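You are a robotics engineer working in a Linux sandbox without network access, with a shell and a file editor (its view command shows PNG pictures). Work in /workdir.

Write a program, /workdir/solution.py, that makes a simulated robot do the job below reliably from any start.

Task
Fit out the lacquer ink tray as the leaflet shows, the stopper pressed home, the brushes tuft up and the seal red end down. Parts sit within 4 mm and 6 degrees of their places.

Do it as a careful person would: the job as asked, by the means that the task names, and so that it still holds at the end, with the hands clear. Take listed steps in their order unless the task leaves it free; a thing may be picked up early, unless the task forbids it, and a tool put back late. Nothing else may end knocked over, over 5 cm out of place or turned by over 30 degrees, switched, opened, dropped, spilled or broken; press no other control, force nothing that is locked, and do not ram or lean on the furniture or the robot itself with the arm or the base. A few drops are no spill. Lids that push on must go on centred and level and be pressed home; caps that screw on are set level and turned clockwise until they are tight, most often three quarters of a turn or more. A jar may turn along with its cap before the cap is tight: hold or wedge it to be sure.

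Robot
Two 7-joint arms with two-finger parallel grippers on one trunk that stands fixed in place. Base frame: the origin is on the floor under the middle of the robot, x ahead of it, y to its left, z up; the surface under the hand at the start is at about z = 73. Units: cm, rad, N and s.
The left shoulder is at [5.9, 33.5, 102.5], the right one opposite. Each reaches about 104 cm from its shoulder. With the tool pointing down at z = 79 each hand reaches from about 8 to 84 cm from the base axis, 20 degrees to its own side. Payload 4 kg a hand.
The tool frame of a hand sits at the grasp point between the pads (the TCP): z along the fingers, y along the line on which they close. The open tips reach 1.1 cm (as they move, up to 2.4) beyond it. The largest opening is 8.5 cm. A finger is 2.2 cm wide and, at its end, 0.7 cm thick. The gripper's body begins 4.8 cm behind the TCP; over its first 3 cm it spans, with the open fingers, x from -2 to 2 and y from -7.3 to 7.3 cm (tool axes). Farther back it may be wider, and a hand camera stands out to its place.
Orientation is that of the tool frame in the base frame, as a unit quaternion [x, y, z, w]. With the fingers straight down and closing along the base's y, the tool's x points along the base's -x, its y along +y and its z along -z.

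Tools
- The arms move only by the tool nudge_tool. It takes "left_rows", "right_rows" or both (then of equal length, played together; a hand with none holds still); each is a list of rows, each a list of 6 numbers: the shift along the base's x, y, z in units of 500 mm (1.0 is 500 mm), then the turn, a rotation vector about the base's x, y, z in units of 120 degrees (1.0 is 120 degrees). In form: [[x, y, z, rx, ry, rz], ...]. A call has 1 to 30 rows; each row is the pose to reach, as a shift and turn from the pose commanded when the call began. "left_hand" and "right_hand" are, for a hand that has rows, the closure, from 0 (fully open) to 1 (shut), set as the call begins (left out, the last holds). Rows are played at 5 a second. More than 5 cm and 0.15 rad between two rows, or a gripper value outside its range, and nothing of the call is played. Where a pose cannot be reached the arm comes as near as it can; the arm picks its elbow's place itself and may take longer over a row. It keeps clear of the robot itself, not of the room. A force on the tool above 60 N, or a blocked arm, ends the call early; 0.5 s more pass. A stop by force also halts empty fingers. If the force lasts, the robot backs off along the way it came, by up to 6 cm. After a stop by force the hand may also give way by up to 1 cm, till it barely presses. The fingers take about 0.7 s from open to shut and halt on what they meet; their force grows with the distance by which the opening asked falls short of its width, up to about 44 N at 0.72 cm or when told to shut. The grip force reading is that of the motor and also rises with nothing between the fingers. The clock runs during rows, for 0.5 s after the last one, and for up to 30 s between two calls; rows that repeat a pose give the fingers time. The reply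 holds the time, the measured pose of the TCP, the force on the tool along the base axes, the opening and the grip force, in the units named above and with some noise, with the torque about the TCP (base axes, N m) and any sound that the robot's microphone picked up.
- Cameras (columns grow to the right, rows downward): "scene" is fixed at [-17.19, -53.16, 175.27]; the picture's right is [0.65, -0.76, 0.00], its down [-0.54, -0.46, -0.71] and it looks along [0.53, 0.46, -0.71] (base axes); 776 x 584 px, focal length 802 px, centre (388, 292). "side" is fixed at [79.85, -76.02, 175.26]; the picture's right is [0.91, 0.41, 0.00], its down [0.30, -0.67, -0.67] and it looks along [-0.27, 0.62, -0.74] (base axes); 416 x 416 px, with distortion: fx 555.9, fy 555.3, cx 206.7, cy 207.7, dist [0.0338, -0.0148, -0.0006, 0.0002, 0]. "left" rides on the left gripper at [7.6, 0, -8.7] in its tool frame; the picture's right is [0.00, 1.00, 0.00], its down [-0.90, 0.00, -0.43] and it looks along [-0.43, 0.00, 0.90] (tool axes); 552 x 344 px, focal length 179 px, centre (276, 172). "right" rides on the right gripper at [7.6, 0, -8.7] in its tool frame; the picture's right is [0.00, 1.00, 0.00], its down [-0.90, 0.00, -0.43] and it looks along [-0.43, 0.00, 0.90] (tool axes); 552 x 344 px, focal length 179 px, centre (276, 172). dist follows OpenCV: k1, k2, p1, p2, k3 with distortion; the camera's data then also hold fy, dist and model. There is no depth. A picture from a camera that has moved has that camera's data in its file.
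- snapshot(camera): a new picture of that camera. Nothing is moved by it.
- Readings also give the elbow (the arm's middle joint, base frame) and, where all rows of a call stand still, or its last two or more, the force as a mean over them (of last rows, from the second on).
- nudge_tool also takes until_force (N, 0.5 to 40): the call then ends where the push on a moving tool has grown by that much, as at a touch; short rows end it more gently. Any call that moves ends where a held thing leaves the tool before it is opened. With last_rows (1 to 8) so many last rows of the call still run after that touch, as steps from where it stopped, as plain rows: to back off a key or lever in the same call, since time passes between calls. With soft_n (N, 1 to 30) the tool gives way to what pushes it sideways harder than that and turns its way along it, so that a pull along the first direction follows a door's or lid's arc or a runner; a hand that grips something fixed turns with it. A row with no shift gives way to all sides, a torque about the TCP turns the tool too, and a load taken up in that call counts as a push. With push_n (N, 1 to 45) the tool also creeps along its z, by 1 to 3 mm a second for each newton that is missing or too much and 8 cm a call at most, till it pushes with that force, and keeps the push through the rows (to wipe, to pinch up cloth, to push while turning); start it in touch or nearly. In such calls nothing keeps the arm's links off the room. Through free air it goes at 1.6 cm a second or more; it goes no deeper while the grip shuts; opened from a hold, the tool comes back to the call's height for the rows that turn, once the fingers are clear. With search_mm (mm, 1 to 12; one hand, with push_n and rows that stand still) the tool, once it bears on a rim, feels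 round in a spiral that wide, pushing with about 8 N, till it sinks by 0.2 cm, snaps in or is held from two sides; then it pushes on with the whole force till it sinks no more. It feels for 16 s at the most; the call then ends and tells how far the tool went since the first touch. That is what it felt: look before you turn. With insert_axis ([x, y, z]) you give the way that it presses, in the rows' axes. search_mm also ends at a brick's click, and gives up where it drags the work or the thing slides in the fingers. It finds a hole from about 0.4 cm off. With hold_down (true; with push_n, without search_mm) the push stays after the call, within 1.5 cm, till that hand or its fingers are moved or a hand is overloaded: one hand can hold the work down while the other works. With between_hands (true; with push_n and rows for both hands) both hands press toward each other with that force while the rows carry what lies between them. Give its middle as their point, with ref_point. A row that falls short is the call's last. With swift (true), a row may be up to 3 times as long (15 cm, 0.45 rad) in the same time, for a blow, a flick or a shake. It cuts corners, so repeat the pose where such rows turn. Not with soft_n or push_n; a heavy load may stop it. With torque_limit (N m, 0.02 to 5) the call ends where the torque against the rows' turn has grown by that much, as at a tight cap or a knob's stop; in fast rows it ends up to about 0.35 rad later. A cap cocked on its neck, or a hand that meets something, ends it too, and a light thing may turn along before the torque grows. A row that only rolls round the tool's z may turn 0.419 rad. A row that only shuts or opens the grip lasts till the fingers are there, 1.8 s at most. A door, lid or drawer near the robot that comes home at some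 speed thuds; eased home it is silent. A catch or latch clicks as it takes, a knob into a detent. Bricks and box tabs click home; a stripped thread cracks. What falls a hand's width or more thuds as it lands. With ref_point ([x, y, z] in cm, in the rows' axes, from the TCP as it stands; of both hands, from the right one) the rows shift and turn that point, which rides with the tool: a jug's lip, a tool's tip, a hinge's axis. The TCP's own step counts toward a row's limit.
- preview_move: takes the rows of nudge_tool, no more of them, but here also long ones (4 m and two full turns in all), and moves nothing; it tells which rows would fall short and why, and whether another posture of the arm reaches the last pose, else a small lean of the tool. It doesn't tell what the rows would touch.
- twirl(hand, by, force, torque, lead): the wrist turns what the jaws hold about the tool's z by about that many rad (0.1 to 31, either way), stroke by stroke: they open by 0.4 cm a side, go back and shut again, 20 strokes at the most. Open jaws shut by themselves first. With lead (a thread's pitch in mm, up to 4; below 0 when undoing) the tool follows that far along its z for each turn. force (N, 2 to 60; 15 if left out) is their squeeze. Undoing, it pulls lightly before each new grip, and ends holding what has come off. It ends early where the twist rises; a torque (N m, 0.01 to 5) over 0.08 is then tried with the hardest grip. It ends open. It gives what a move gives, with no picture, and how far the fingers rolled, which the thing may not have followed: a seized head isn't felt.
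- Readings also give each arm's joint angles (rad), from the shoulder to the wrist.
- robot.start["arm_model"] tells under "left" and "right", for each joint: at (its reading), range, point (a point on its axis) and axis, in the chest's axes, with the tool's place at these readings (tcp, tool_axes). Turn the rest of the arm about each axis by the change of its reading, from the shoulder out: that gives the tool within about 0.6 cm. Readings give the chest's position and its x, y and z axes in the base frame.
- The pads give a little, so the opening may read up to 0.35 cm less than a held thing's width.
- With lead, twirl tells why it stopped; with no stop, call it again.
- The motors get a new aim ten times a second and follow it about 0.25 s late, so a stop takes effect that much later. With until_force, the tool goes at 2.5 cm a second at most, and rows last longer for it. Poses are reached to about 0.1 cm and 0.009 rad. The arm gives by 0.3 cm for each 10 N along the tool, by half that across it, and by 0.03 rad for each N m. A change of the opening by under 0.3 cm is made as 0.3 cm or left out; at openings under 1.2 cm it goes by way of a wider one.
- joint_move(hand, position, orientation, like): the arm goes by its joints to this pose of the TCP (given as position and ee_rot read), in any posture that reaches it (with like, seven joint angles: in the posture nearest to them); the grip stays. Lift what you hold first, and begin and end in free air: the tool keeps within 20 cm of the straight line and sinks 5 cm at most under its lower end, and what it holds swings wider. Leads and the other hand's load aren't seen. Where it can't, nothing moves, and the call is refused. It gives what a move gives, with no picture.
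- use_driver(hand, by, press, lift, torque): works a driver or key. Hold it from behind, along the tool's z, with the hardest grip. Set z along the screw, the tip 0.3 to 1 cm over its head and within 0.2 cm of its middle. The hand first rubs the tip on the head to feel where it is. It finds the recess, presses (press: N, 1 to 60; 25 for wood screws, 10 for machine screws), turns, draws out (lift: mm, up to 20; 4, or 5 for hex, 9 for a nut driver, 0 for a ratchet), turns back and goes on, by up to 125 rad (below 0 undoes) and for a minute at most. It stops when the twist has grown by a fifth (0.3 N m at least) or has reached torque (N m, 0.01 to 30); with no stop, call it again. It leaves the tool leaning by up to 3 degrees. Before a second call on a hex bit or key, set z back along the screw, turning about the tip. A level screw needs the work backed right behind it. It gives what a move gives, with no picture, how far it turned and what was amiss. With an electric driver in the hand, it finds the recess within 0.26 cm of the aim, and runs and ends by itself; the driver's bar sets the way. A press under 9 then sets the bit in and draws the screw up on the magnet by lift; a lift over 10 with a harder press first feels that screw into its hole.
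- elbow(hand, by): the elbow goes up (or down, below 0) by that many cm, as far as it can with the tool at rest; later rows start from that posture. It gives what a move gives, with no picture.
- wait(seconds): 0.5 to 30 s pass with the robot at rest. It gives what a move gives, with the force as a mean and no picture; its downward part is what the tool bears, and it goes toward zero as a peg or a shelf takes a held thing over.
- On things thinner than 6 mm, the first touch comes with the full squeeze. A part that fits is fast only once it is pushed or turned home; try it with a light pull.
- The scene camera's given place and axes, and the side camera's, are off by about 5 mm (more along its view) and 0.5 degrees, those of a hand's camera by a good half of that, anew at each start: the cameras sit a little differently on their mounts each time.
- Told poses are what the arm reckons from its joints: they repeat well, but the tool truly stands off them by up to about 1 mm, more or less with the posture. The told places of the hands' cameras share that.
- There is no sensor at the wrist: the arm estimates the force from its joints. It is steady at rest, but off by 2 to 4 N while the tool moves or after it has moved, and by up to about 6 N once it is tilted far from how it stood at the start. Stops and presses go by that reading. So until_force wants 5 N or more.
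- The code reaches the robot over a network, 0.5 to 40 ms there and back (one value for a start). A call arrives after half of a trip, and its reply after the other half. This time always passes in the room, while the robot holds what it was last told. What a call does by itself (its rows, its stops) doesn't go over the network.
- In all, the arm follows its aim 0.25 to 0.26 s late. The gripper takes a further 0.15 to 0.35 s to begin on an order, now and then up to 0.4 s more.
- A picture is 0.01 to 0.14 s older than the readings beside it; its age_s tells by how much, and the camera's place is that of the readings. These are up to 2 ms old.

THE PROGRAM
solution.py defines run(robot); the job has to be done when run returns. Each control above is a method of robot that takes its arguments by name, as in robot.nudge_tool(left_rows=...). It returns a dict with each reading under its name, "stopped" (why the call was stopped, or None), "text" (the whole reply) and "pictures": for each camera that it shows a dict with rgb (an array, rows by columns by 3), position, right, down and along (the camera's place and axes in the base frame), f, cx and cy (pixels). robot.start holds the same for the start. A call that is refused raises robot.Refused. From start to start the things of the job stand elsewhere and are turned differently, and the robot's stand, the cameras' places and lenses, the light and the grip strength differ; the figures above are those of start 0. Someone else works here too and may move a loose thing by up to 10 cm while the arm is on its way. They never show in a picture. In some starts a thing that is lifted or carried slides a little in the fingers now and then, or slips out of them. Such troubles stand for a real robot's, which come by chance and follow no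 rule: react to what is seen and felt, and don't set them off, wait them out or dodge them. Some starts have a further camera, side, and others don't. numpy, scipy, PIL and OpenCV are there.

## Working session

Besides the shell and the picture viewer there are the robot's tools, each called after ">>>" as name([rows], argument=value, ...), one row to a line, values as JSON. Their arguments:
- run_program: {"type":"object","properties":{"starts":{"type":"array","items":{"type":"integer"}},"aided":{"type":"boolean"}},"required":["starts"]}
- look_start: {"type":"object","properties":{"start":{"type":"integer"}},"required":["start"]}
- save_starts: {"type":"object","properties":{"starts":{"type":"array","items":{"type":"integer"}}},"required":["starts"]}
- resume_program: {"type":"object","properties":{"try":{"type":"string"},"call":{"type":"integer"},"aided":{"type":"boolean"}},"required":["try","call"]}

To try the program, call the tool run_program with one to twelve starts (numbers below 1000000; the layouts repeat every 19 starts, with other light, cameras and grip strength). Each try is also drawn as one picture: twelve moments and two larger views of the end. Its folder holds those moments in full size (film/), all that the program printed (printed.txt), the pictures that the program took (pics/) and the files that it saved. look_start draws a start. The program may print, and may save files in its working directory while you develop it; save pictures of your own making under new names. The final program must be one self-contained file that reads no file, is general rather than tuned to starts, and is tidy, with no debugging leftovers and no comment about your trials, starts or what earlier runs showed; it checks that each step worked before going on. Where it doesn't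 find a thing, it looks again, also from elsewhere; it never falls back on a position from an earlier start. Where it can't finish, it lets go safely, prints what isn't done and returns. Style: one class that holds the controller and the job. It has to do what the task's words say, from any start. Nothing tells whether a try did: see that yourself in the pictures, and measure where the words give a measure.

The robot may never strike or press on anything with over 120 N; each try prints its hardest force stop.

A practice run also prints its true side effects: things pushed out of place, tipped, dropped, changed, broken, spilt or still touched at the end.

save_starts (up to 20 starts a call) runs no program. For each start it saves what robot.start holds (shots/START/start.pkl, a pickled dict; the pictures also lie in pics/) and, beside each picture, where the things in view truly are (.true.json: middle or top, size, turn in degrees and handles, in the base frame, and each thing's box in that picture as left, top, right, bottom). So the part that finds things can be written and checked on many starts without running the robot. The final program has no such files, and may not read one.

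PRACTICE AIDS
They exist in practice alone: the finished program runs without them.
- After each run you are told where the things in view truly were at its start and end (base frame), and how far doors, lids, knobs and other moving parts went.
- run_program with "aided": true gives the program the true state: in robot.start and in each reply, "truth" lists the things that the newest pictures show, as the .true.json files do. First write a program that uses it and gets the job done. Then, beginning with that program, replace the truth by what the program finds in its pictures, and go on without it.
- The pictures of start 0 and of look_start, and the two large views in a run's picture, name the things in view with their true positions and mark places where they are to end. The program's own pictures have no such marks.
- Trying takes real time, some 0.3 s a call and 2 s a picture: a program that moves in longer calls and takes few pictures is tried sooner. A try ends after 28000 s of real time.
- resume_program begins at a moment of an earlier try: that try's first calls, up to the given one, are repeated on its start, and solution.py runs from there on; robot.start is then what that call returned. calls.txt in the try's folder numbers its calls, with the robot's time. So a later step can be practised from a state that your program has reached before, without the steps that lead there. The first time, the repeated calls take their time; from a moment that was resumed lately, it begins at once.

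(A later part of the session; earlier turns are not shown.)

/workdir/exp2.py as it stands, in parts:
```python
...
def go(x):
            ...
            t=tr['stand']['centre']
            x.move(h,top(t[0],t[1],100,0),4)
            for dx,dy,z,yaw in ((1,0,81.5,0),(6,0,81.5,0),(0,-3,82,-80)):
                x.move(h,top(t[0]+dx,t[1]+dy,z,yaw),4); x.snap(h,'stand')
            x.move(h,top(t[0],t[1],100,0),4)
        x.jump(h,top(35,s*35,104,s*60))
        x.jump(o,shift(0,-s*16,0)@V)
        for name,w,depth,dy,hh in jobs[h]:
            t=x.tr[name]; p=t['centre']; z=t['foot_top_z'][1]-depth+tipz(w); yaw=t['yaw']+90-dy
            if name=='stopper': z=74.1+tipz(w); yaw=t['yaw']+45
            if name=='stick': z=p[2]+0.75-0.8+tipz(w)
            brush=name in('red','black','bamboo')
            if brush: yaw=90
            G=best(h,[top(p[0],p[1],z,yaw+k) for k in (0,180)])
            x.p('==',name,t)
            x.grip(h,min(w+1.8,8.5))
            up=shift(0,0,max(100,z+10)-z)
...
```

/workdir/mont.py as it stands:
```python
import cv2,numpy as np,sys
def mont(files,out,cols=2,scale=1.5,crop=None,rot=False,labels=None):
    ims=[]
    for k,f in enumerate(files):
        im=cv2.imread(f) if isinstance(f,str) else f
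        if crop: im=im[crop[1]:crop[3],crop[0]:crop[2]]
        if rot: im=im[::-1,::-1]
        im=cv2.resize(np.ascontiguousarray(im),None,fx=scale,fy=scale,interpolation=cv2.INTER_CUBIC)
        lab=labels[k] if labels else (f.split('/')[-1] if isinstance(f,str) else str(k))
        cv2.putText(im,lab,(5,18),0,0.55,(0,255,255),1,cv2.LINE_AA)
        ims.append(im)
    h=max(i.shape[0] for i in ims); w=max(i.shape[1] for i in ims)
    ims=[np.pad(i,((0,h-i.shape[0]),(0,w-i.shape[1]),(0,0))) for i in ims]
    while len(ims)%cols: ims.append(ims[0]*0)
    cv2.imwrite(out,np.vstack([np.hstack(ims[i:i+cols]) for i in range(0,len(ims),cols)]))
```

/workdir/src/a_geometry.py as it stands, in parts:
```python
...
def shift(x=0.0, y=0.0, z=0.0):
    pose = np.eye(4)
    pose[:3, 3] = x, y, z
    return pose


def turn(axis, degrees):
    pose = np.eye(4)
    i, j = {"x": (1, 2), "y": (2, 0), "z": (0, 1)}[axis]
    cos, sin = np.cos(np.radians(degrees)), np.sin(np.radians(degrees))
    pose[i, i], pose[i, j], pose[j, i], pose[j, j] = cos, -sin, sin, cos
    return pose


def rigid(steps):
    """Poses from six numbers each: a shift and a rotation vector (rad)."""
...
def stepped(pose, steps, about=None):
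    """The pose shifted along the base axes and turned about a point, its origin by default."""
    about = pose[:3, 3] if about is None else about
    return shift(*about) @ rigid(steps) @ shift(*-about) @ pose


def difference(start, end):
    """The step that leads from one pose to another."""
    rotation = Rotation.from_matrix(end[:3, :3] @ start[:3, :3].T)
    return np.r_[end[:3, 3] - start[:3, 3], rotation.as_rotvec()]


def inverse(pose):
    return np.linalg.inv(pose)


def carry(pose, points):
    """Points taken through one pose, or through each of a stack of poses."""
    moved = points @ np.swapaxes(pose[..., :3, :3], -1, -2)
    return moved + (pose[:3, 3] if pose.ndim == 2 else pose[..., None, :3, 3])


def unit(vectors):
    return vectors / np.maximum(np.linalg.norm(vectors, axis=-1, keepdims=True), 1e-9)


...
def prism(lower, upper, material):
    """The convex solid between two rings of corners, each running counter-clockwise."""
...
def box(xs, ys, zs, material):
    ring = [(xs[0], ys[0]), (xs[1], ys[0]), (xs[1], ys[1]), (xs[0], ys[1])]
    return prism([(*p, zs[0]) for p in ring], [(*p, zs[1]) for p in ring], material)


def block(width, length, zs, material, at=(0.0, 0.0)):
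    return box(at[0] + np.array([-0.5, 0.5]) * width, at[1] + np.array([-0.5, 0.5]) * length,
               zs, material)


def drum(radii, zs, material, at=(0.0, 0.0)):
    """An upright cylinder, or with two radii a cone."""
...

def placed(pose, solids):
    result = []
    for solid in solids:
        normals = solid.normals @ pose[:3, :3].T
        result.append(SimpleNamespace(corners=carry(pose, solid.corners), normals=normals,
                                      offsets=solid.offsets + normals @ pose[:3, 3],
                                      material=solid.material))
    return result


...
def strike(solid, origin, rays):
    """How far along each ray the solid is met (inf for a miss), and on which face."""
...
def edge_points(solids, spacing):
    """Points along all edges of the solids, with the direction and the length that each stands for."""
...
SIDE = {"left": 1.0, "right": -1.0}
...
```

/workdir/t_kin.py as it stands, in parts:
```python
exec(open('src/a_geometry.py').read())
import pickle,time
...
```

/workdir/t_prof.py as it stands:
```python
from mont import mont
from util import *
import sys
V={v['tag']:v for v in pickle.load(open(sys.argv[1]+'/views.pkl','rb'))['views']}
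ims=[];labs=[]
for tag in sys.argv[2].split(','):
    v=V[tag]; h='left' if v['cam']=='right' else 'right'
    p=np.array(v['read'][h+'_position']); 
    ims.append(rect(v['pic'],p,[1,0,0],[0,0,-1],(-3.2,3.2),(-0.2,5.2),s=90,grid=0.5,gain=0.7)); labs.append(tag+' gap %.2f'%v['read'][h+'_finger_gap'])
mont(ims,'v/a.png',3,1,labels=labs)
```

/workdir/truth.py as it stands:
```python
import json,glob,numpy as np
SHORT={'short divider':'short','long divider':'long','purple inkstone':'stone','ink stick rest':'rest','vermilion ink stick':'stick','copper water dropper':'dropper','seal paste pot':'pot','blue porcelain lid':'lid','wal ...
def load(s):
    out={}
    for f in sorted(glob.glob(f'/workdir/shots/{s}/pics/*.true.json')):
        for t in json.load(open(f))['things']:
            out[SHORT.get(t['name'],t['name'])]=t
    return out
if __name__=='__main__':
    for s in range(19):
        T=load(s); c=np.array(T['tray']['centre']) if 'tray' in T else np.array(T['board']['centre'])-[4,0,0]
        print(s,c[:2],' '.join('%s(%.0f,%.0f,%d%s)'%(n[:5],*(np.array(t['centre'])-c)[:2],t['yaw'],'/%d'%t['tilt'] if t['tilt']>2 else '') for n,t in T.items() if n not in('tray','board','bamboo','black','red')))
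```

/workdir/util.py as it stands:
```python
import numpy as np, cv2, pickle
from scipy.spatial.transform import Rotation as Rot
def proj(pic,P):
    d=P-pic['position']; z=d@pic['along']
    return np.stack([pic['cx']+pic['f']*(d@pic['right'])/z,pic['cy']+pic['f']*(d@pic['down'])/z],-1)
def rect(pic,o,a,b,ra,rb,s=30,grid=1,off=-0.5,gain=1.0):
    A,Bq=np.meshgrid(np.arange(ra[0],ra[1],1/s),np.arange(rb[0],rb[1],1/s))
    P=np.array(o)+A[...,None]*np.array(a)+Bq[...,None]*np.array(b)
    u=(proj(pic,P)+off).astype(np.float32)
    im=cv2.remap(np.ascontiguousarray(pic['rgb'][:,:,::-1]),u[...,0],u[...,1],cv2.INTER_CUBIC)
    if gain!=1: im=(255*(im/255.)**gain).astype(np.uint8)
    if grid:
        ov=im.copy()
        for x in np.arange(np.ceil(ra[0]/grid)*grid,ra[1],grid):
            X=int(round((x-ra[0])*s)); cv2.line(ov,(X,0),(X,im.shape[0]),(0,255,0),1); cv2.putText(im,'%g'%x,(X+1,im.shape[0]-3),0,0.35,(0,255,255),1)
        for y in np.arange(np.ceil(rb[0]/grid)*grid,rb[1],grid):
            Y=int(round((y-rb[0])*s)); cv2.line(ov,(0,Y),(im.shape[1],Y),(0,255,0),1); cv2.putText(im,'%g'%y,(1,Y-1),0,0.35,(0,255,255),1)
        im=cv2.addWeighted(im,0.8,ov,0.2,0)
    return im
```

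>>> run_program(starts=[18], aided=true)

```text
start 18: the program ran to its end; ended at 401 s after 186 calls; force stops 0; side effects: none; picture: runs/007_start18/film.png
truly, at the start (base frame, cm): short divider middle [70.0, 2.0, 74.6], turned -90.0 degrees; long divider middle [74.0, 2.0, 74.6], turned -90.0 degrees; purple inkstone middle [45.6, 19.8, 75.1], turned 91.0 degrees; ink stick rest middle [50.2, 29.5, 75.1], turned -72.0 degrees; vermilion ink stick middle [66.8, 22.4, 75.0], turned 118.0 degrees; copper water dropper middle [67.0, 30.5, 75.6], turned -46.0 degrees; seal paste pot middle [53.1, -27.0, 75.1], turned 106.0 degrees; blue porcelain lid middle [62.2, -26.4, 75.2], turned 10.0 degrees; walnut brush stand middle [55.0, -13.0, 75.7], turned -90.0 degrees; bamboo writing brush middle [70.0, -15.0, 83.8], turned -90.0 degrees; black writing brush middle [70.0, -21.0, 83.0], turned -90.0 degrees; red writing brush middle [70.0, -27.0, 82.1], turned -90.0 degrees; green stone seal middle [45.2, -25.9, 77.0], turned 1.0 degrees; brass stopper middle [44.2, 14.6, 74.6], turned -157.0 degrees; lacquer ink tray middle [56.0, 2.0, 74.9], turned -90.0 degrees; ink kit board middle [60.0, 2.0, 75.0], turned -90.0 degrees
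truly, at the end (base frame, cm): short divider middle [70.0, 2.0, 74.6], turned -90.0 degrees; long divider middle [74.0, 2.0, 74.6], turned -90.0 degrees; purple inkstone middle [45.6, 19.8, 75.1], turned 91.0 degrees; ink stick rest middle [50.2, 29.5, 75.1], turned -72.0 degrees; vermilion ink stick middle [66.9, 22.3, 75.0], turned 118.0 degrees; copper water dropper middle [67.0, 30.5, 75.6], turned -46.0 degrees; seal paste pot middle [53.1, -27.0, 75.1], turned 106.0 degrees; blue porcelain lid middle [62.2, -26.4, 75.2], turned 10.0 degrees; walnut brush stand middle [55.0, -13.0, 75.7], turned -90.0 degrees; bamboo writing brush middle [70.0, -15.0, 83.8], turned -90.0 degrees; black writing brush middle [69.9, -21.0, 83.0], turned -102.0 degrees; red writing brush middle [69.9, -26.9, 82.1], turned -71.0 degrees; green stone seal middle [45.2, -25.9, 77.0], turned 1.0 degrees; brass stopper middle [44.2, 14.6, 74.6], turned -157.0 degrees; lacquer ink tray middle [56.0, 2.0, 74.9], turned -90.0 degrees; ink kit board middle [60.0, 2.0, 75.0], turned -90.0 degrees
```

```bash
cd /workdir; grep -v "^   q" runs/007_start18/log.txt | grep "REFUSED\|stopped\| 3[5-9]\.[0-9] None" | cut -c1-170 | awk 'NR%4==1' | head -20; python3 t_prof.py runs/007_start18 dropper_0,dropper_90,dropper_under,stick_0,stick_90,stick_under
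```

```text
move left t 106.4 [67.  30.5 78.8] err [0.08 0.06 0.45] [ 4. -2. -3.] F [0.8, -1.0, -0.3] gap 1.6 42.8 stopped in row 12 (left hand): the force on the tool changed by as 
move right t 379.2 [ 70.   -15.    89.41] err [-0.01  0.03  0.49] [-0. -3. -1.] F [-0.4, 0.0, 0.6] gap 1.27 42.8 stopped in row 12 (right hand): the force on the tool cha
```

View /workdir/v/a.png

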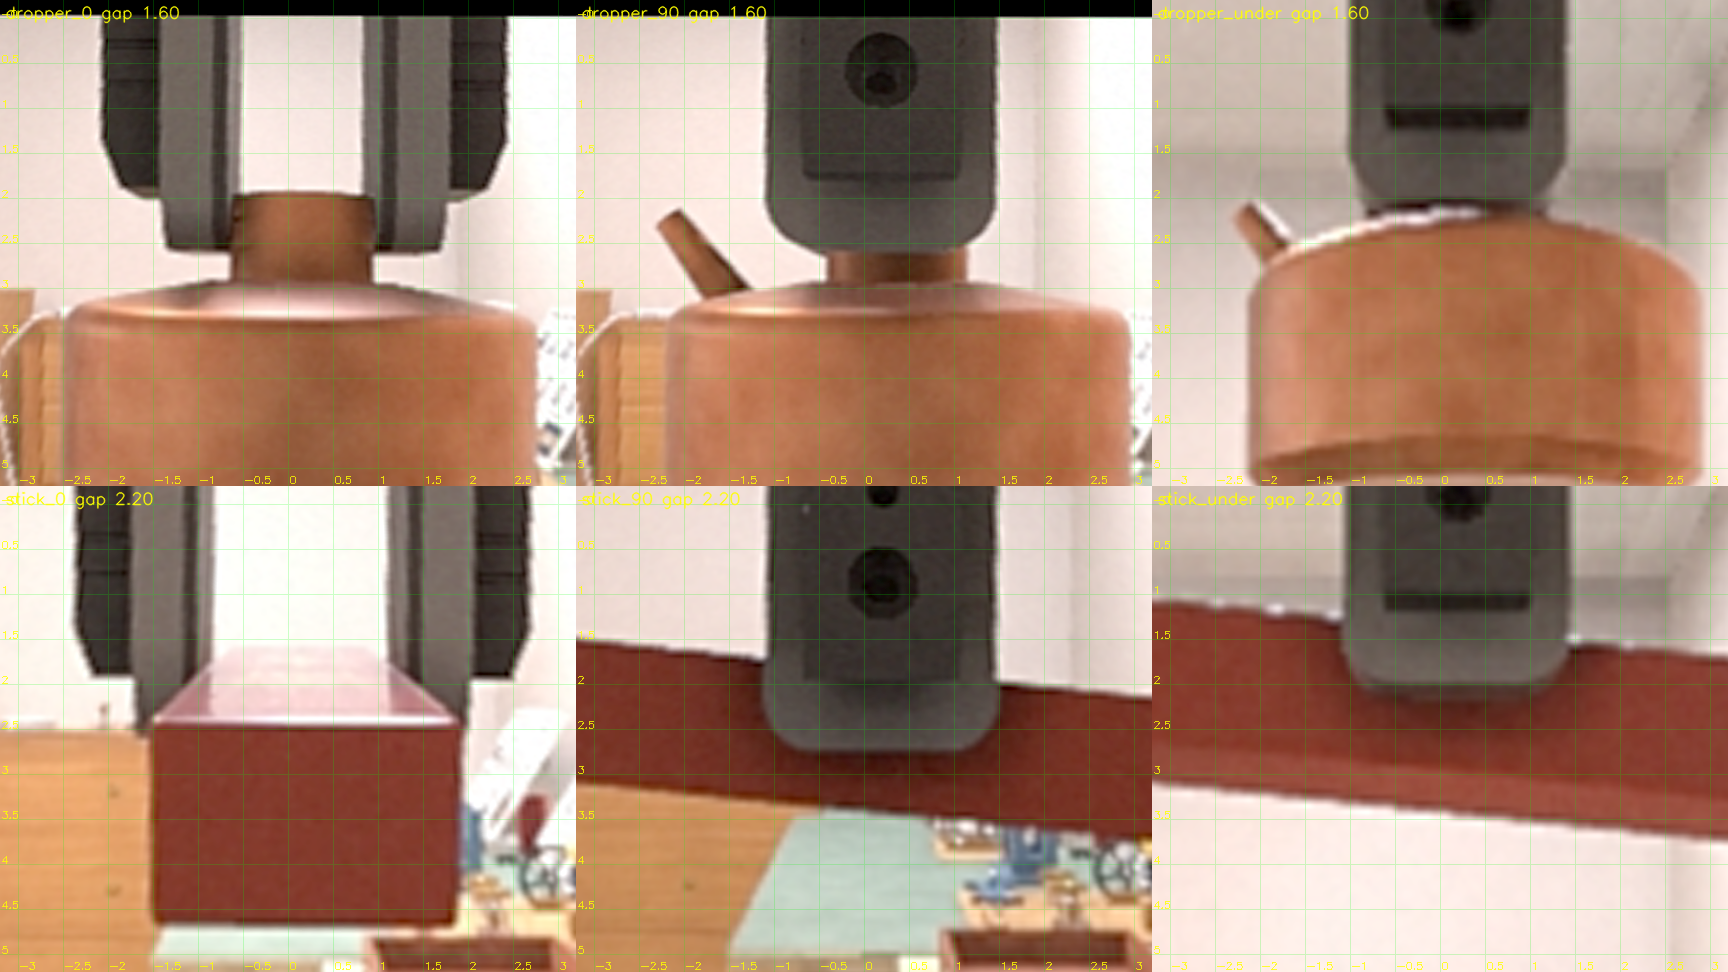

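```bash
cd /workdir && ls -l --time-style=full-iso runs/007_start18 runs/006_start1 runs/005_start0 | cut -c24-; ls -l --time-style=full-iso runs/007_start18/pics | awk 'NR%12==2{print $7,$9}'; head -c 600 runs/007_start18/calls.txt; ls -l --time-style=full-iso exp1.py exp2.py t_prof.py
```

```text
t      786 1970-01-01 00:00:00.000000000 +0000 calls.txt
t     4096 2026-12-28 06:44:46.004503853 +0000 film
t  1486984 1970-01-01 00:00:00.000000000 +0000 film.png
t     4096 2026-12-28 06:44:28.722385986 +0000 pics
t     1208 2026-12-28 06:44:27.948469622 +0000 printed.txt
t     2378 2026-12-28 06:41:50.571181082 +0000 solution.py
t 13349889 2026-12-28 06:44:32.988503377 +0000 views.pkl



t     5302 1970-01-01 00:00:00.000000000 +0000 calls.txt
t     4096 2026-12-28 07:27:08.980596796 +0000 film
t  1548666 1970-01-01 00:00:00.000000000 +0000 film.png
t    37196 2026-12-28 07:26:40.482073971 +0000 log.txt
t     4096 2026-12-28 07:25:50.022243398 +0000 pics
t        0 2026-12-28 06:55:25.092527211 +0000 printed.txt
t    14810 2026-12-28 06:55:24.577274204 +0000 solution.py
t 33418298 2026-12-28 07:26:40.512595756 +0000 views.pkl



t     4021 1970-01-01 00:00:00.000000000 +0000 calls.txt
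t     4096 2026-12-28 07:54:41.760657204 +0000 film
t  1519862 1970-01-01 00:00:00.000000000 +0000 film.png
t    19952 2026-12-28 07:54:18.872033783 +0000 log.txt
t     4096 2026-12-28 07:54:12.516122592 +0000 pics
t        0 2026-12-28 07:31:58.461291168 +0000 printed.txt
t    16004 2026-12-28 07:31:57.961348778 +0000 solution.py
t 31124094 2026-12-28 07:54:18.888656368 +0000 views.pkl
00:00:00.000000000 000_left.json
00:00:00.000000000 007_left.json
00:00:00.000000000 023_left.json
00:00:00.000000000 050_right.json
00:00:00.000000000 080_right.json
00:00:00.000000000 110_right.json
00:00:00.000000000 133_right.json
00:00:00.000000000 162_right.json
00:00:00.000000000 200_right.json
1 0.1 s snapshot
2 0.1 s snapshot
3 3.0 s joint_move
4 4.9 s joint_move
5 6.4 s nudge_tool
6 6.5 s snapshot
7 10.0 s nudge_tool
8 10.0 s snapshot
9 13.2 s nudge_tool
10 13.2 s snapshot
11 16.8 s nudge_tool
12 16.8 s snapshot
13 20.1 s nudge_tool
14 20.2 s snapshot
15 21.9 s nudge_tool
16 24.1 s nudge_tool
17 24.1 s snapshot
18 27.6 s nudge_tool
19 27.7 s snapshot
20 30.8 s nudge_tool
21 30.9 s snapshot
22 34.0 s nudge_tool
23 34.0 s snapshot
24 40.2 s nudge_tool
25 40.2 s snapshot
26 43.1 s nudge_tool
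27 50.1 s joint_move
28 54.2 s joint_move
29 56.5 s nudge_tool
30 69.5 s joint_move
31 71.2 s-rw-r--r-- 1 agent agent 2225 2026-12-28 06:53:23.376076778 +0000 exp1.py
-rw-r--r-- 1 agent agent 3419 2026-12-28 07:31:07.357593014 +0000 exp2.py
-rw-r--r-- 1 agent agent  472 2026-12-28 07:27:54.502169279 +0000 t_prof.py
```

```bash
cd /workdir && cat > t_prof3.py <<'EOF'
from mont import mont
from util import *
import sys
L=pickle.load(open('runs/007_start18/views.pkl','rb'))['views']
V={v['tag']:v for v in L}
def R(tag,ra,rb,s,dy=0):
    v=V[tag]; h='left' if v['cam']=='right' else 'right'
    p=np.array(v['read'][h+'_position'])+[0,dy*(1 if h=='right' else -1),0]
    return rect(v['pic'],p,[1,0,0],[0,0,-1],ra,rb,s=s,grid=1,gain=0.7)
a=np.hstack([R('seal_0',(-2,2),(0.5,8.5),60,0.8),R('seal_under',(-2,2),(0.5,8.5),60,0.8)])
rk=[v for v in L if v['tag']=='rack']
b=rect(rk[0]['pic'],[70,-21,74],[0,-1,0],[0,0,-1],(-10,10),(-20,1),s=48,grid=1,gain=0.8)
st=[v for v in L if v['tag']=='stone']
c=np.hstack([rect(st[i]['pic'],[45.6,19.8,76.4],[0,-1,0],[-1,0,0],(-3.5,3.5),(-6,6),s=44,grid=1,gain=0.5) for i in (0,1,2)])
a=np.pad(a,((0,0),(0,c.shape[1]-a.shape[1]),(0,0)))
a[:,500:900]=cv2.resize(V['stopper_pre2']['pic']['rgb'][130:250,226:326,::-1],(400,480),interpolation=cv2.INTER_CUBIC)
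cv2.imwrite('v/a.png',np.hstack([b,np.vstack([a,c])]))
EOF
python3 t_prof3.py
```

```text
(no output)
```

View /workdir/v/a.png

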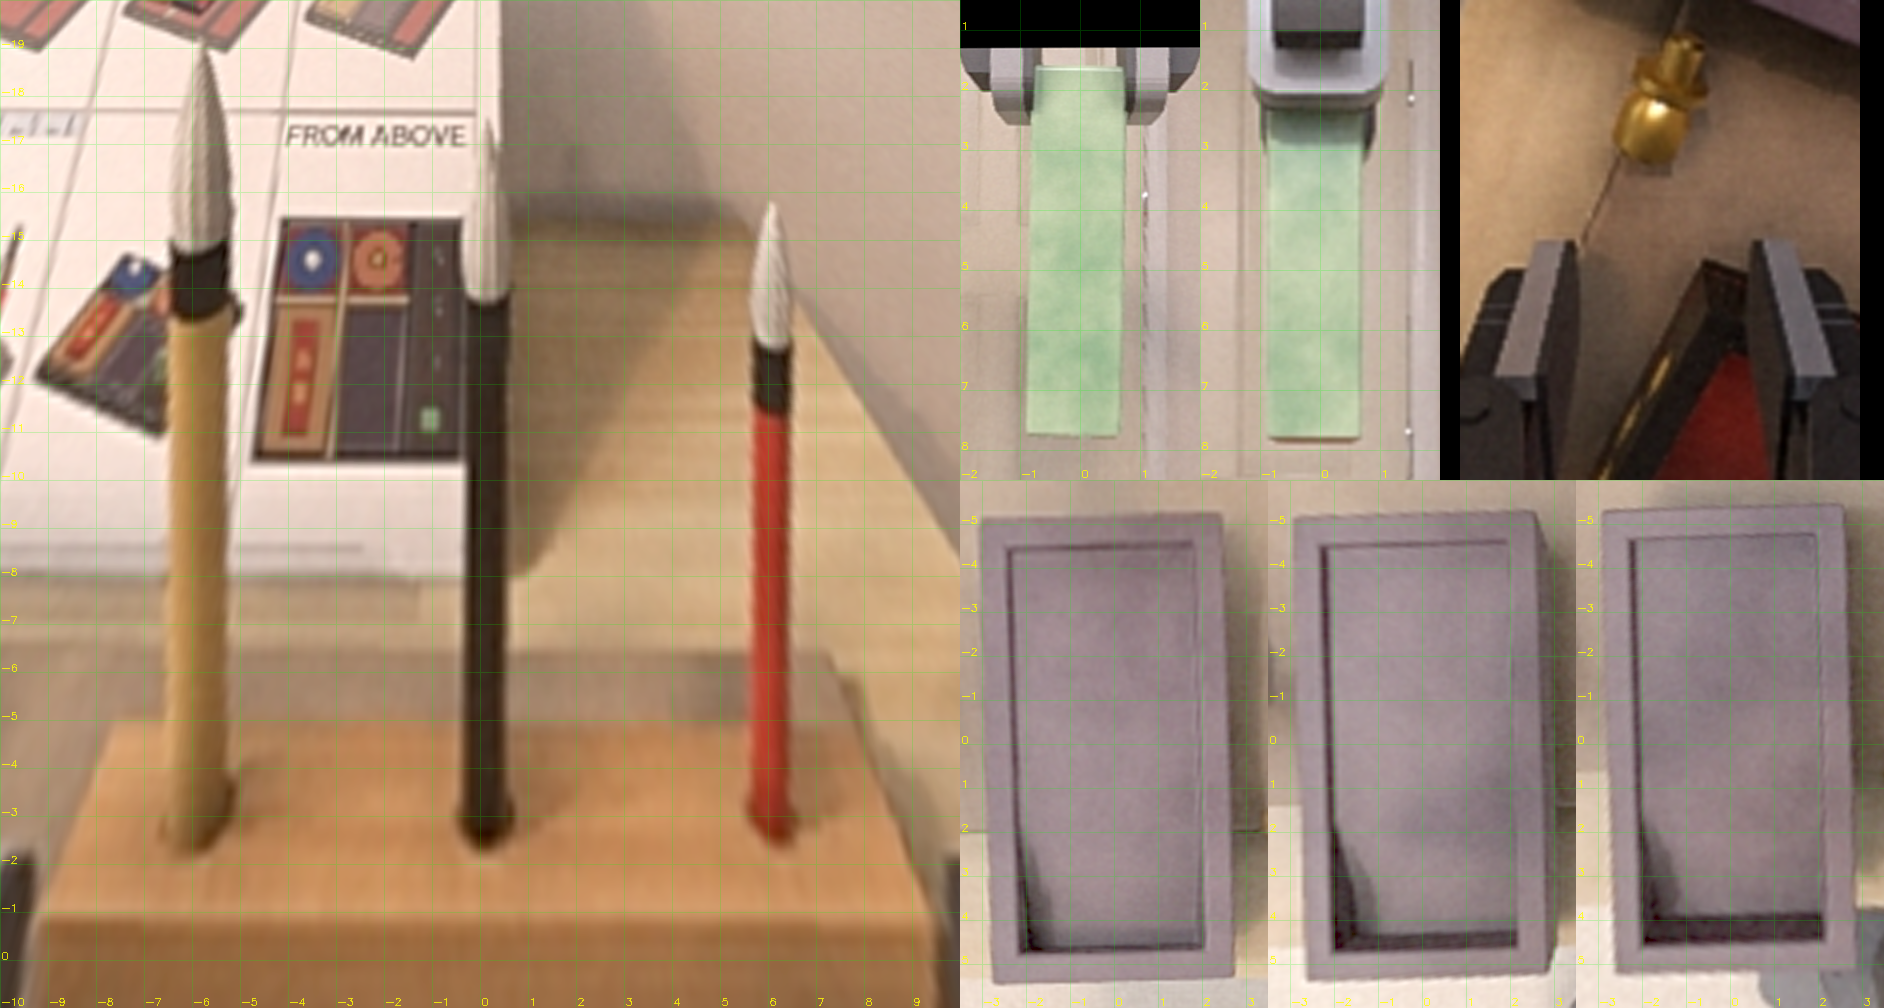

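```bash
cd /workdir && python3 - <<'EOF'
s=open('src/a_geometry.py').read()
a=s.index('def placed(')
s=s[:a]+'''def wedge(xs, ring, material):
    """A solid with this outline in y and z."""
    return prism(*([(x, *p) for p in ring] for x in xs), material)


def hoop(inner, outer, zs, material, count=20):
    """A round wall, made of straight pieces."""
    pieces = []
    for a, b in zip(range(count), range(1, count + 1)):
        ring = [r * np.exp(2j * np.pi * k / count) / np.cos(np.pi / count) ** 0.5
                for r, k in ((inner, a), (outer, a), (outer, b), (inner, b))]
        pieces.append(prism(*([(p.real, p.imag, z) for p in ring] for z in zs), material))
    return pieces


'''+s[a:]
open('src/a_geometry.py','w').write(s)
EOF
cat > src/b_models.py <<'EOF'


# ------------------------------------------------------------------------------------- models
# The tray's frame has its origin on the board under the tray's middle, x to the right and y away
# from the robot. A part's frame has its origin under the part's middle.

TABLE_HEIGHT, BOARD, FLOOR, WALL = 73.0, 0.9, 0.4, 2.0
LANE, SLOT_X, SLOT_Y = 6.53, -2.45, 2.6
RACK_HOLES = {"bamboo brush": (17.0, 14.0), "black brush": (23.0, 14.0), "red brush": (29.0, 14.0)}
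STAND_HOLES = {"bamboo brush": 6.0, "black brush": 2.0, "red brush": -2.0, "seal": -6.0}


def tray_solids():
    height, slot = (0.0, WALL), 0.37
    solids = [box((-8.6, 8.6), (-8.8, 8.8), (0.0, FLOOR), "red lacquer"),
              box((8.55, 9.3), (-9.5, 9.5), height, "lacquer"),
              box((-9.3, -8.9), (-9.5, 9.5), height, "lacquer"),
              box((4.1, 4.5), (-9.0, 9.0), height, "lacquer")]
    for ys in ((-9.5, -9.1), (9.1, 9.5)):
        solids.append(box((-9.3, 9.3), ys, height, "lacquer"))
    for ys in ((-9.2, -8.75), (8.75, 9.2)):
        solids += [box(xs, ys, height, "lacquer") for xs in ((-9.0, SLOT_X - slot), (SLOT_X + slot, 9.0))]
    for xs in ((-9.0, -8.55), (3.7, 4.2)):
        solids += [box(xs, ys, height, "lacquer") for ys in ((-9.0, SLOT_Y - slot), (SLOT_Y + slot, 9.0))]
    return solids


def fixture_solids():
    """The board's rack, cleats and stopper block."""
    solids = [block(16.0, 4.0, (0.0, 3.2), "beech", (23.0, 14.0)),
              block(2.2, 2.2, (0.0, 1.2), "beech", (-28.0, 15.0))]
    solids += [block(4.0, 0.6, (0.0, 0.8), "beech", (-16.5, y)) for y in (8.5, 13.0)]
    solids += [block(2.2, 0.4, (0.0, 0.4), "beech", (x * reach, y + side))
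               for y, reach in ((14.0, 4.3), (18.0, 6.5)) for x in (-1, 1) for side in (-0.55, 0.55)]
    return solids


def ground_solids():
    """The board, the table, and the room that the leaflet takes."""
    return [box((-33.0, 33.0), (-12.0, 20.0), (-BOARD, 0.0), "board"),
            box((-80.0, 40.0), (-20.0, 49.0), (-4.0, -BOARD), "table"),
            wedge((-24.0, 24.0), [(22.2, -BOARD), (49.0, -BOARD), (49.0, 26.0), (40.5, 26.0)], "paper")]


def gripper_solids(gap):
    """The gripper and the wrist in the tool's frame; the two pads come first."""
    tip, half = fingertip(gap), gap / 2
    outline = [(-1.1, tip - 3.75), (1.1, tip - 3.75), (1.1, tip - 0.4), (0.7, tip), (-0.7, tip), (-1.1, tip - 0.4)]
    knuckle = (5.9 + 0.16 * gap, -5.8 - 0.3 * gap)
    finger = [prism(*([(x, y, z) for x, z in outline] for y in (half + 0.7, half)), "gripper"),
              box((-0.8, 0.8), (half + 0.7, half + 1.3), (tip - 4.2, tip - 0.6), "gripper"),
              wedge((-1.4, 1.4), [(half + 0.1, tip - 4.9), (half + 3.0, tip - 4.9), (half + 2.9, tip - 3.7),
                                  (half + 1.2, tip - 2.9), (half + 0.1, tip - 3.7)], "gripper"),
              wedge((-1.95, 1.95), [(0.6, -9.0), (knuckle[0], knuckle[1] - 1.0), (knuckle[0], knuckle[1] + 0.5),
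                                    (half + 2.9, tip - 4.2), (half + 0.1, tip - 3.9), (0.6, -5.5)], "gripper")]
    pairs = zip(finger, placed(turn("z", 180), finger))
    return [solid for pair in pairs for solid in pair] + [
        prism([(-3.1, -4.2, -9.5), (3.1, -4.2, -9.5), (3.1, 4.2, -9.5), (-3.1, 4.2, -9.5)],
              [(-2.0, -3.2, -4.8), (2.0, -3.2, -4.8), (2.0, 3.2, -4.8), (-2.0, 3.2, -4.8)], "gripper"),
        drum(3.9, (-24.0, -9.5), "gripper"), drum(5.2, (-37.0, -24.0), "gripper"),
        box((3.7, 9.5), (-1.3, 1.3), (-11.8, -7.7), "gripper"),
        box((3.0, 7.4), (-4.6, 4.6), (-16.0, -13.5), "gripper"),
        box((-5.6, -3.1), (-1.5, 1.5), (-11.3, -7.8), "gripper")]


def fingertip(gap):
    """How far the fingers reach beyond the tool's point at this opening."""
    return np.sqrt(5.71 ** 2 - (gap / 2 - 0.49) ** 2) - 3.2


def divider_solids(length, notch_at, bridge):
    return [box((-length / 2, notch_at - 0.38), (-0.3, 0.3), (0.0, 1.4), "paulownia"),
            box((notch_at + 0.38, length / 2), (-0.3, 0.3), (0.0, 1.4), "paulownia"),
            block(0.8, 0.6, bridge, "paulownia", (notch_at, 0.0))]


def rim_solids(inner, zs, material):
    """The raised border of the inkstone or of the rest."""
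    return ([box(xs, (-5.3, 5.3), zs, material) for xs in ((-2.8, -inner[0]), (inner[0], 2.8))]
            + [box((-2.8, 2.8), ys, zs, material) for ys in ((-5.3, -inner[1]), (inner[1], 5.3))])


def brush_solids(radius, ferrule, length, material):
    belly = ferrule + 1.3 + (length - ferrule - 1.3) * 0.4
    return [drum(radius, (0.0, ferrule), material), drum(radius + 0.03, (ferrule, ferrule + 1.3), "lacquer"),
            drum((radius, radius * 0.95), (ferrule + 1.3, belly), "white"),
            drum((radius * 0.95, 0.08), (belly, length), "white")]


def part_solids():
    spout = placed(shift(1.6, 0.0, 2.15) @ turn("y", 40), [drum((0.24, 0.15), (0.0, 1.45), "copper")])
    return {
        "short divider": divider_solids(12.8, 0.0, (0.0, 0.7)),
        "long divider": divider_solids(18.0, 2.6, (0.7, 1.4)),
        "inkstone": [wedge((-2.8, 2.8), [(-5.3, 0.0), (5.3, 0.0), (5.3, 1.2), (1.7, 2.2), (-5.3, 2.2)], "stone")]
        + rim_solids((2.2, 4.7), (0.0, 2.5), "stone"),
        "rest": [block(5.6, 10.6, (0.0, 1.9), "wood")] + rim_solids((1.25, 4.4), (1.9, 2.4), "wood"),
        "pot": [drum(2.6, (0.15, 1.55), "white"), drum(2.3, (0.0, 0.15), "white"), drum(2.3, (1.55, 1.6), "paste"),
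                *hoop(2.2, 2.6, (1.55, 2.05), "cobalt")[:0], *hoop(2.2, 2.6, (1.55, 2.5), "white")],
        "dropper": [drum(2.5, (0.0, 2.15), "copper"), drum((2.45, 0.8), (2.15, 2.5), "copper"),
                    drum(0.8, (2.5, 3.5), "copper"), drum(0.4, (3.49, 3.51), "hole"), *spout],
        "lid": [drum((1.95, 2.1), (0.0, 0.5), "white"), drum(2.6, (0.5, 0.8), "cobalt"),
                drum((2.6, 0.7), (0.8, 1.25), "cobalt"), drum(0.74, (1.2, 2.55), "white")],
        "stopper": [drum(0.35, (0.0, 0.9), "brass"), drum(0.75, (0.9, 1.1), "brass"),
                    drum(0.65, (1.1, 2.4), "brass")],
        "ink stick": [block(2.2, 8.4, (0.0, 1.5), "vermilion")],
        "stand": [block(3.8, 17.0, (0.0, 3.6), "walnut"), block(1.8, 1.8, (3.59, 3.61), "hole", (0.0, -6.0))]
        + [drum(radius, (3.59, 3.61), "hole", (0.0, y)) for radius, y in ((0.72, 6.0), (0.62, 2.0), (0.52, -2.0))],
        "seal": [block(1.6, 1.6, (0.02, 6.2), "jade"), block(1.5, 1.5, (0.0, 0.03), "paste")],
        "bamboo brush": brush_solids(0.63, 13.3, 19.1, "bamboo"),
        "black brush": brush_solids(0.52, 12.2, 17.4, "lacquer"),
        "red brush": brush_solids(0.42, 11.2, 15.7, "vermilion"),
    }
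EOF
cat > src/c_vision.py <<'EOF'


# ------------------------------------------------------------------------------------- seeing

def camera(pose, focal, centre, shape):
    return SimpleNamespace(pose=pose, focal=focal, centre=np.array(centre, float), shape=shape)


def project(view, points):
    """The pixels of these points, and their depths."""
    local = (points - view.pose[:3, 3]) @ view.pose[:3, :3]
    depth = np.maximum(local[..., 2], 0.05)
    return view.centre + view.focal * local[..., :2] / depth[..., None], depth


def render(view, solids, onto=None):
    """The depth and the material that each pixel would show."""
    depth, material = ((np.full(view.shape, np.inf), np.zeros(view.shape, int)) if onto is None
                       else (layer.copy() for layer in onto))
    size = np.array(view.shape[::-1])
    for solid in solids:
        pixels, depths = project(view, solid.corners)
        low = np.clip(np.floor(pixels.min(0)), 0, size).astype(int)
        high = np.clip(np.ceil(pixels.max(0)) + 1, 0, size).astype(int)
        if depths.max() < 0.1 or (high <= low).any():
            continue
        window = np.s_[low[1]:high[1], low[0]:high[0]]
        rows, columns = np.mgrid[window]
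        rays = np.stack([columns - view.centre[0], rows - view.centre[1], np.full(rows.shape, view.focal)], -1)
        reach = strike(solid, view.pose[:3, 3], rays.reshape(-1, 3) @ view.pose[:3, :3].T / view.focal)[0]
        nearer = reach.reshape(rows.shape) < depth[window]
        depth[window][nearer] = reach[nearer.ravel()]
        material[window][nearer] = MATERIALS.index(solid.material)
    return depth, material


def sample(image, pixels):
    """The picture's values between its pixels."""
    flat = pixels.reshape(-1, pixels.shape[-2], 2).astype(np.float32)
    values = cv2.remap(image, flat, None, cv2.INTER_LINEAR, borderMode=cv2.BORDER_REPLICATE)
    return values.reshape(pixels.shape[:-1] + image.shape[2:])


def outline(model, pose, eye):
    """Which of the model's edge points show from this place as a border, a fold or a change of colour."""
    eye = carry(inverse(pose), eye)
    points = model.edges.points
    rays = points - eye
    distance = np.linalg.norm(rays, axis=1)
    across = unit(np.cross(rays, model.edges.along))
    rays = unit(np.vstack([rays + 0.012 * across, rays - 0.012 * across]))
    reach, normal, material = np.full(len(rays), 1e3), np.zeros_like(rays), np.zeros(len(rays), int)
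    for solid in model.solids:
        met, face = strike(solid, eye, rays)
        nearer = met < reach
        reach[nearer], normal[nearer] = met[nearer], solid.normals[face[nearer]]
        material[nearer] = MATERIALS.index(solid.material)
    (near, far), normals, materials = np.sort(np.split(reach, 2), 0), np.split(normal, 2), np.split(material, 2)
    return (near > distance - 0.15) & ((far > distance + 0.4) | (materials[0] != materials[1])
                                       | ((normals[0] * normals[1]).sum(1) < 0.8))


def unhidden(cover, pixels, depths):
    """Whether the points lie in the picture and before all else that it shows."""
    cells = np.clip(pixels / 2 + 0.25, 0, np.array(cover.shape[::-1]) - 1).astype(int)
    return depths < cover[cells[..., 1], cells[..., 0]]


def edge_terms(view, cover, model, pose, reach):
    """Looks across each edge of the model for the edge in the picture.

    Returns rows of: the edge point, how its pixel moves with it, the way to the edge found and its weight.
    """
    shown = outline(model, pose, view.pose[:3, 3])
    points, along = carry(pose, model.edges.points[shown]), model.edges.along[shown] @ pose[:3, :3].T
    pixels, depths = project(view, points)
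    free = unhidden(cover, pixels, depths)
    if not free.any():
        return np.zeros((0, 8))
    points, pixels, depths = points[free], pixels[free], depths[free]
    run = (project(view, points + 0.01 * along[free])[0] - pixels) * 100 * model.edges.length[shown][free, None]
    tangent = unit(run)
    normal = tangent[:, ::-1] * (1, -1)
    offsets = np.arange(-reach - 1, reach + 1.1, 0.5)
    lines = pixels[:, None] + offsets[:, None] * normal[:, None]
    profile = sum(sample(view.image, lines + side * tangent[:, None]) for side in (-1, 0, 1)) / 3
    slope = np.linalg.norm(profile[:, 2:] - profile[:, :-2], axis=2)
    before, here, after = slope[:, :-2], slope[:, 1:-1], slope[:, 2:]
    merit = np.sqrt(here) * (here >= before) * (here > after) * np.exp(-(offsets[2:-2] / reach) ** 2)
    pick = np.arange(len(points)), merit.argmax(1)
    way = offsets[2:-2][pick[1]] + 0.25 * (after - before)[pick] / np.maximum((2 * here - before - after)[pick], 1e-6)
    strength = here[pick] ** 2 * (merit[pick] > 0)
    weight = strength / (strength + EDGE_NOISE ** 2) * np.minimum(np.linalg.norm(run, axis=1) / 3, 1.0)
    lean = ((pixels - view.centre) * normal).sum(1, keepdims=True) / view.focal
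    gradient = np.c_[normal, -lean] @ view.pose[:3, :3].T * (view.focal / depths[:, None])
    return np.c_[points, gradient, np.clip(way, -reach, reach), weight]


def levers(terms, about):
    """How each edge point's pixel moves with a step about this point."""
    return np.c_[terms[:, 3:6], np.cross(terms[:, :3] - about, terms[:, 3:6])]


def robust_step(matrix, terms, stiffness, strain, scale):
    """The step that lays the model's edges on those found, against springs to the expected pose."""
    step = np.zeros(matrix.shape[1])
    for _ in range(4):
        weight = terms[:, 7] / (1 + ((terms[:, 6] - matrix @ step) / scale) ** 2) ** 2
        information = matrix.T @ (matrix * weight[:, None]) + stiffness
        step = np.linalg.solve(information, matrix.T @ (weight * terms[:, 6]) - stiffness @ strain)
    return step


def springs(spread, axes=np.eye(3)):
    """The stiffness for a pose known to within these spreads (cm and degrees) along these axes."""
    frame = np.kron(np.eye(2), axes)
    return frame @ np.diag((np.asarray(spread, float) * np.repeat([1.0, np.pi / 180], 3)) ** -2) @ frame.T


def align(sights, model, pose, stiffness, reaches=(4, 3, 2, 2), expected=None, about=None):
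    """The pose at which the model's edges lie on those of the pictures."""
    expected = pose if expected is None else expected
    middle = shift(*(model.middle if about is None else about))
    for reach in reaches:
        terms = np.vstack([edge_terms(view, cover, model, pose, reach) for view, cover in sights])
        centre = (pose @ middle)[:3, 3]
        strain = difference(expected @ middle, pose @ middle)
        pose = stepped(pose, robust_step(levers(terms, centre), terms, stiffness, strain, reach / 2), centre)
    return pose
EOF
cat > dev.py <<'EOF'
import pickle,time,sys,glob,os
from truth import SHORT,load as load_truth
from mont import mont
for f in ('a_geometry','b_models','c_vision'): exec(compile(open(f'/workdir/src/{f}.py').read(),f,'exec'))
np.set_printoptions(precision=2,suppress=True,linewidth=200)
NAME={'short':'short divider','long':'long divider','stone':'inkstone','stick':'ink stick','bamboo':'bamboo brush','black':'black brush','red':'red brush'}
def nm(n): n=SHORT.get(n,n); return NAME.get(n,n)
if 'MATERIALS' not in globals():
    MATERIALS=['other','board','table','paper','gripper','lacquer','red lacquer','beech','paulownia','stone','wood','white','paste','cobalt','copper','hole','brass','vermilion','walnut','jade','bamboo']
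    EDGE_NOISE=0.06
def mk(solids,spacing=0.35):
    c=np.vstack([s.corners for s in solids]); return SimpleNamespace(solids=solids,edges=edge_points(solids,spacing),middle=(c.min(0)+c.max(0))/2)
def toolpose(r,h):
    T=shift(*r[h+'_position']); T[:3,:3]=Rotation.from_quat(r[h+'_ee_rot']).as_matrix(); return T
def mkview(v):
    p=v['pic']; T=shift(*p['position']); T[:3,:3]=Rotation.from_matrix(np.array([p['right'],p['down'],p['along']]).T).as_matrix()
    w=camera(T,p['f'],(p['cx']-0.5,p['cy']-0.5),p['rgb'].shape[:2]); w.told=T; w.rgb=p['rgb']; w.hand=v['cam']; w.tag=v['tag']
    w.image=cv2.GaussianBlur(np.log(p['rgb'].astype(np.float32)+12),(0,0),0.6)
    w.tool=toolpose(v['read'],w.hand); w.gap=v['read'][w.hand+'_finger_gap']; w.truth={nm(t['name']):t for t in v['truth'] or []}; w.read=v['read']
    return w
def half(w): return camera(w.pose,w.focal/2,(w.centre-0.5)/2,(w.shape[0]//2,w.shape[1]//2))
def cover_of(w,solids,grow=3):
    d=render(half(w),placed(w.tool,gripper_solids(w.gap)[:9])+solids)[0]
    d=cv2.erode(np.minimum(d,999).astype(np.float32),np.ones((grow,grow)))+0.3; d[[0,-1]]=0; d[:,[0,-1]]=0
    return d
def tpose(t,h=None):
    return shift(t['centre'][0],t['centre'][1],t['foot_top_z'][0])@turn('z',t['yaw'])
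def overlay(w,items,box=None,s=4,gain=0.7,pad=12):
    P=[]
    for model,pose in items:
        sh=outline(model,pose,w.pose[:3,3]); P.append(project(w,carry(pose,model.edges.points[sh]))[0])
    P=np.vstack(P)
    if box is None:
        lo=np.clip(P.min(0)-pad,0,[551,343]).astype(int); hi=np.clip(P.max(0)+pad,1,[552,344]).astype(int); box=(*lo,*hi)
    im=w.rgb[box[1]:box[3],box[0]:box[2],::-1]
    if s>20: s=s/max(im.shape[:2])
    im=cv2.resize((255*(im/255.)**gain).astype(np.uint8),None,fx=s,fy=s,interpolation=cv2.INTER_CUBIC)
    for p in (P-box[:2]+0.5)*s-0.5:
        if abs(p).max()<5000: cv2.circle(im,(int(round(p[0])),int(round(p[1]))),1,(0,255,0),-1)
    return im
def calibrate(views,model,tray,sz=0.3,reaches=(8,6,4,3,2,2,2),mount=None):
    mount=np.eye(4) if mount is None else mount; t0=tray
    K=np.zeros((12,12)); K[:6,:6]=springs([3,3,sz,0.01,0.01,3]); K[6:,6:]=springs([.3]*3+[.3]*3)
    for reach in reaches:
        M=[];T=[]
        for w in views:
            w.pose=w.told@mount
            t=edge_terms(w,cover_of(w,[],7),model,tray,reach); T.append(t)
            M.append(np.c_[levers(t,tray[:3,3]),-levers(t,w.pose[:3,3])@np.kron(np.eye(2),w.pose[:3,:3])])
        T=np.vstack(T); st=robust_step(np.vstack(M),T,K,np.r_[difference(t0,tray),difference(np.eye(4),mount)],reach/2)
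        tray=stepped(tray,st[:6]); mount=mount@rigid(st[6:])
    for w in views: w.pose=w.told@mount
    return tray,mount,T
EOF
cat > t_cal.py <<'EOF'
from dev import *
TR=mk(tray_solids(),0.4)
V=[mkview(v) for v in pickle.load(open('runs/007_start18/views.pkl','rb'))['views']]
T0=tpose(V[2].truth['tray'])
for h in SIDE:
    W=[w for w in V if w.hand==h and w.tag=='cal']; t=time.time()
    tray,mount,T=calibrate(W,TR,T0)
    print(h,difference(T0,tray)*[1,1,1,57,57,57],difference(np.eye(4),mount)*[1,1,1,57,57,57],len(T),np.median(abs(T[:,6])),time.time()-t)
W=[w for w in V if w.hand=='left' and w.tag=='cal']
mont([overlay(w,[(TR,T0)],s=900,gain=0.5) for w in W[:2]],'v/a.png',2,1)
EOF
python3 t_cal.py
```

```text
left [ 0.03  0.12  0.01  0.   -0.   -0.01] [-0.06  0.06  0.04 -0.05 -0.05  0.18] 2316 0.33398088812828064 0.2575252056121826
right [ 0.03 -0.01 -0.12  0.   -0.   -0.19] [-0.12 -0.09 -0.26 -0.17  0.02 -0.12] 2340 0.30163783580064774 0.24912381172180176
```

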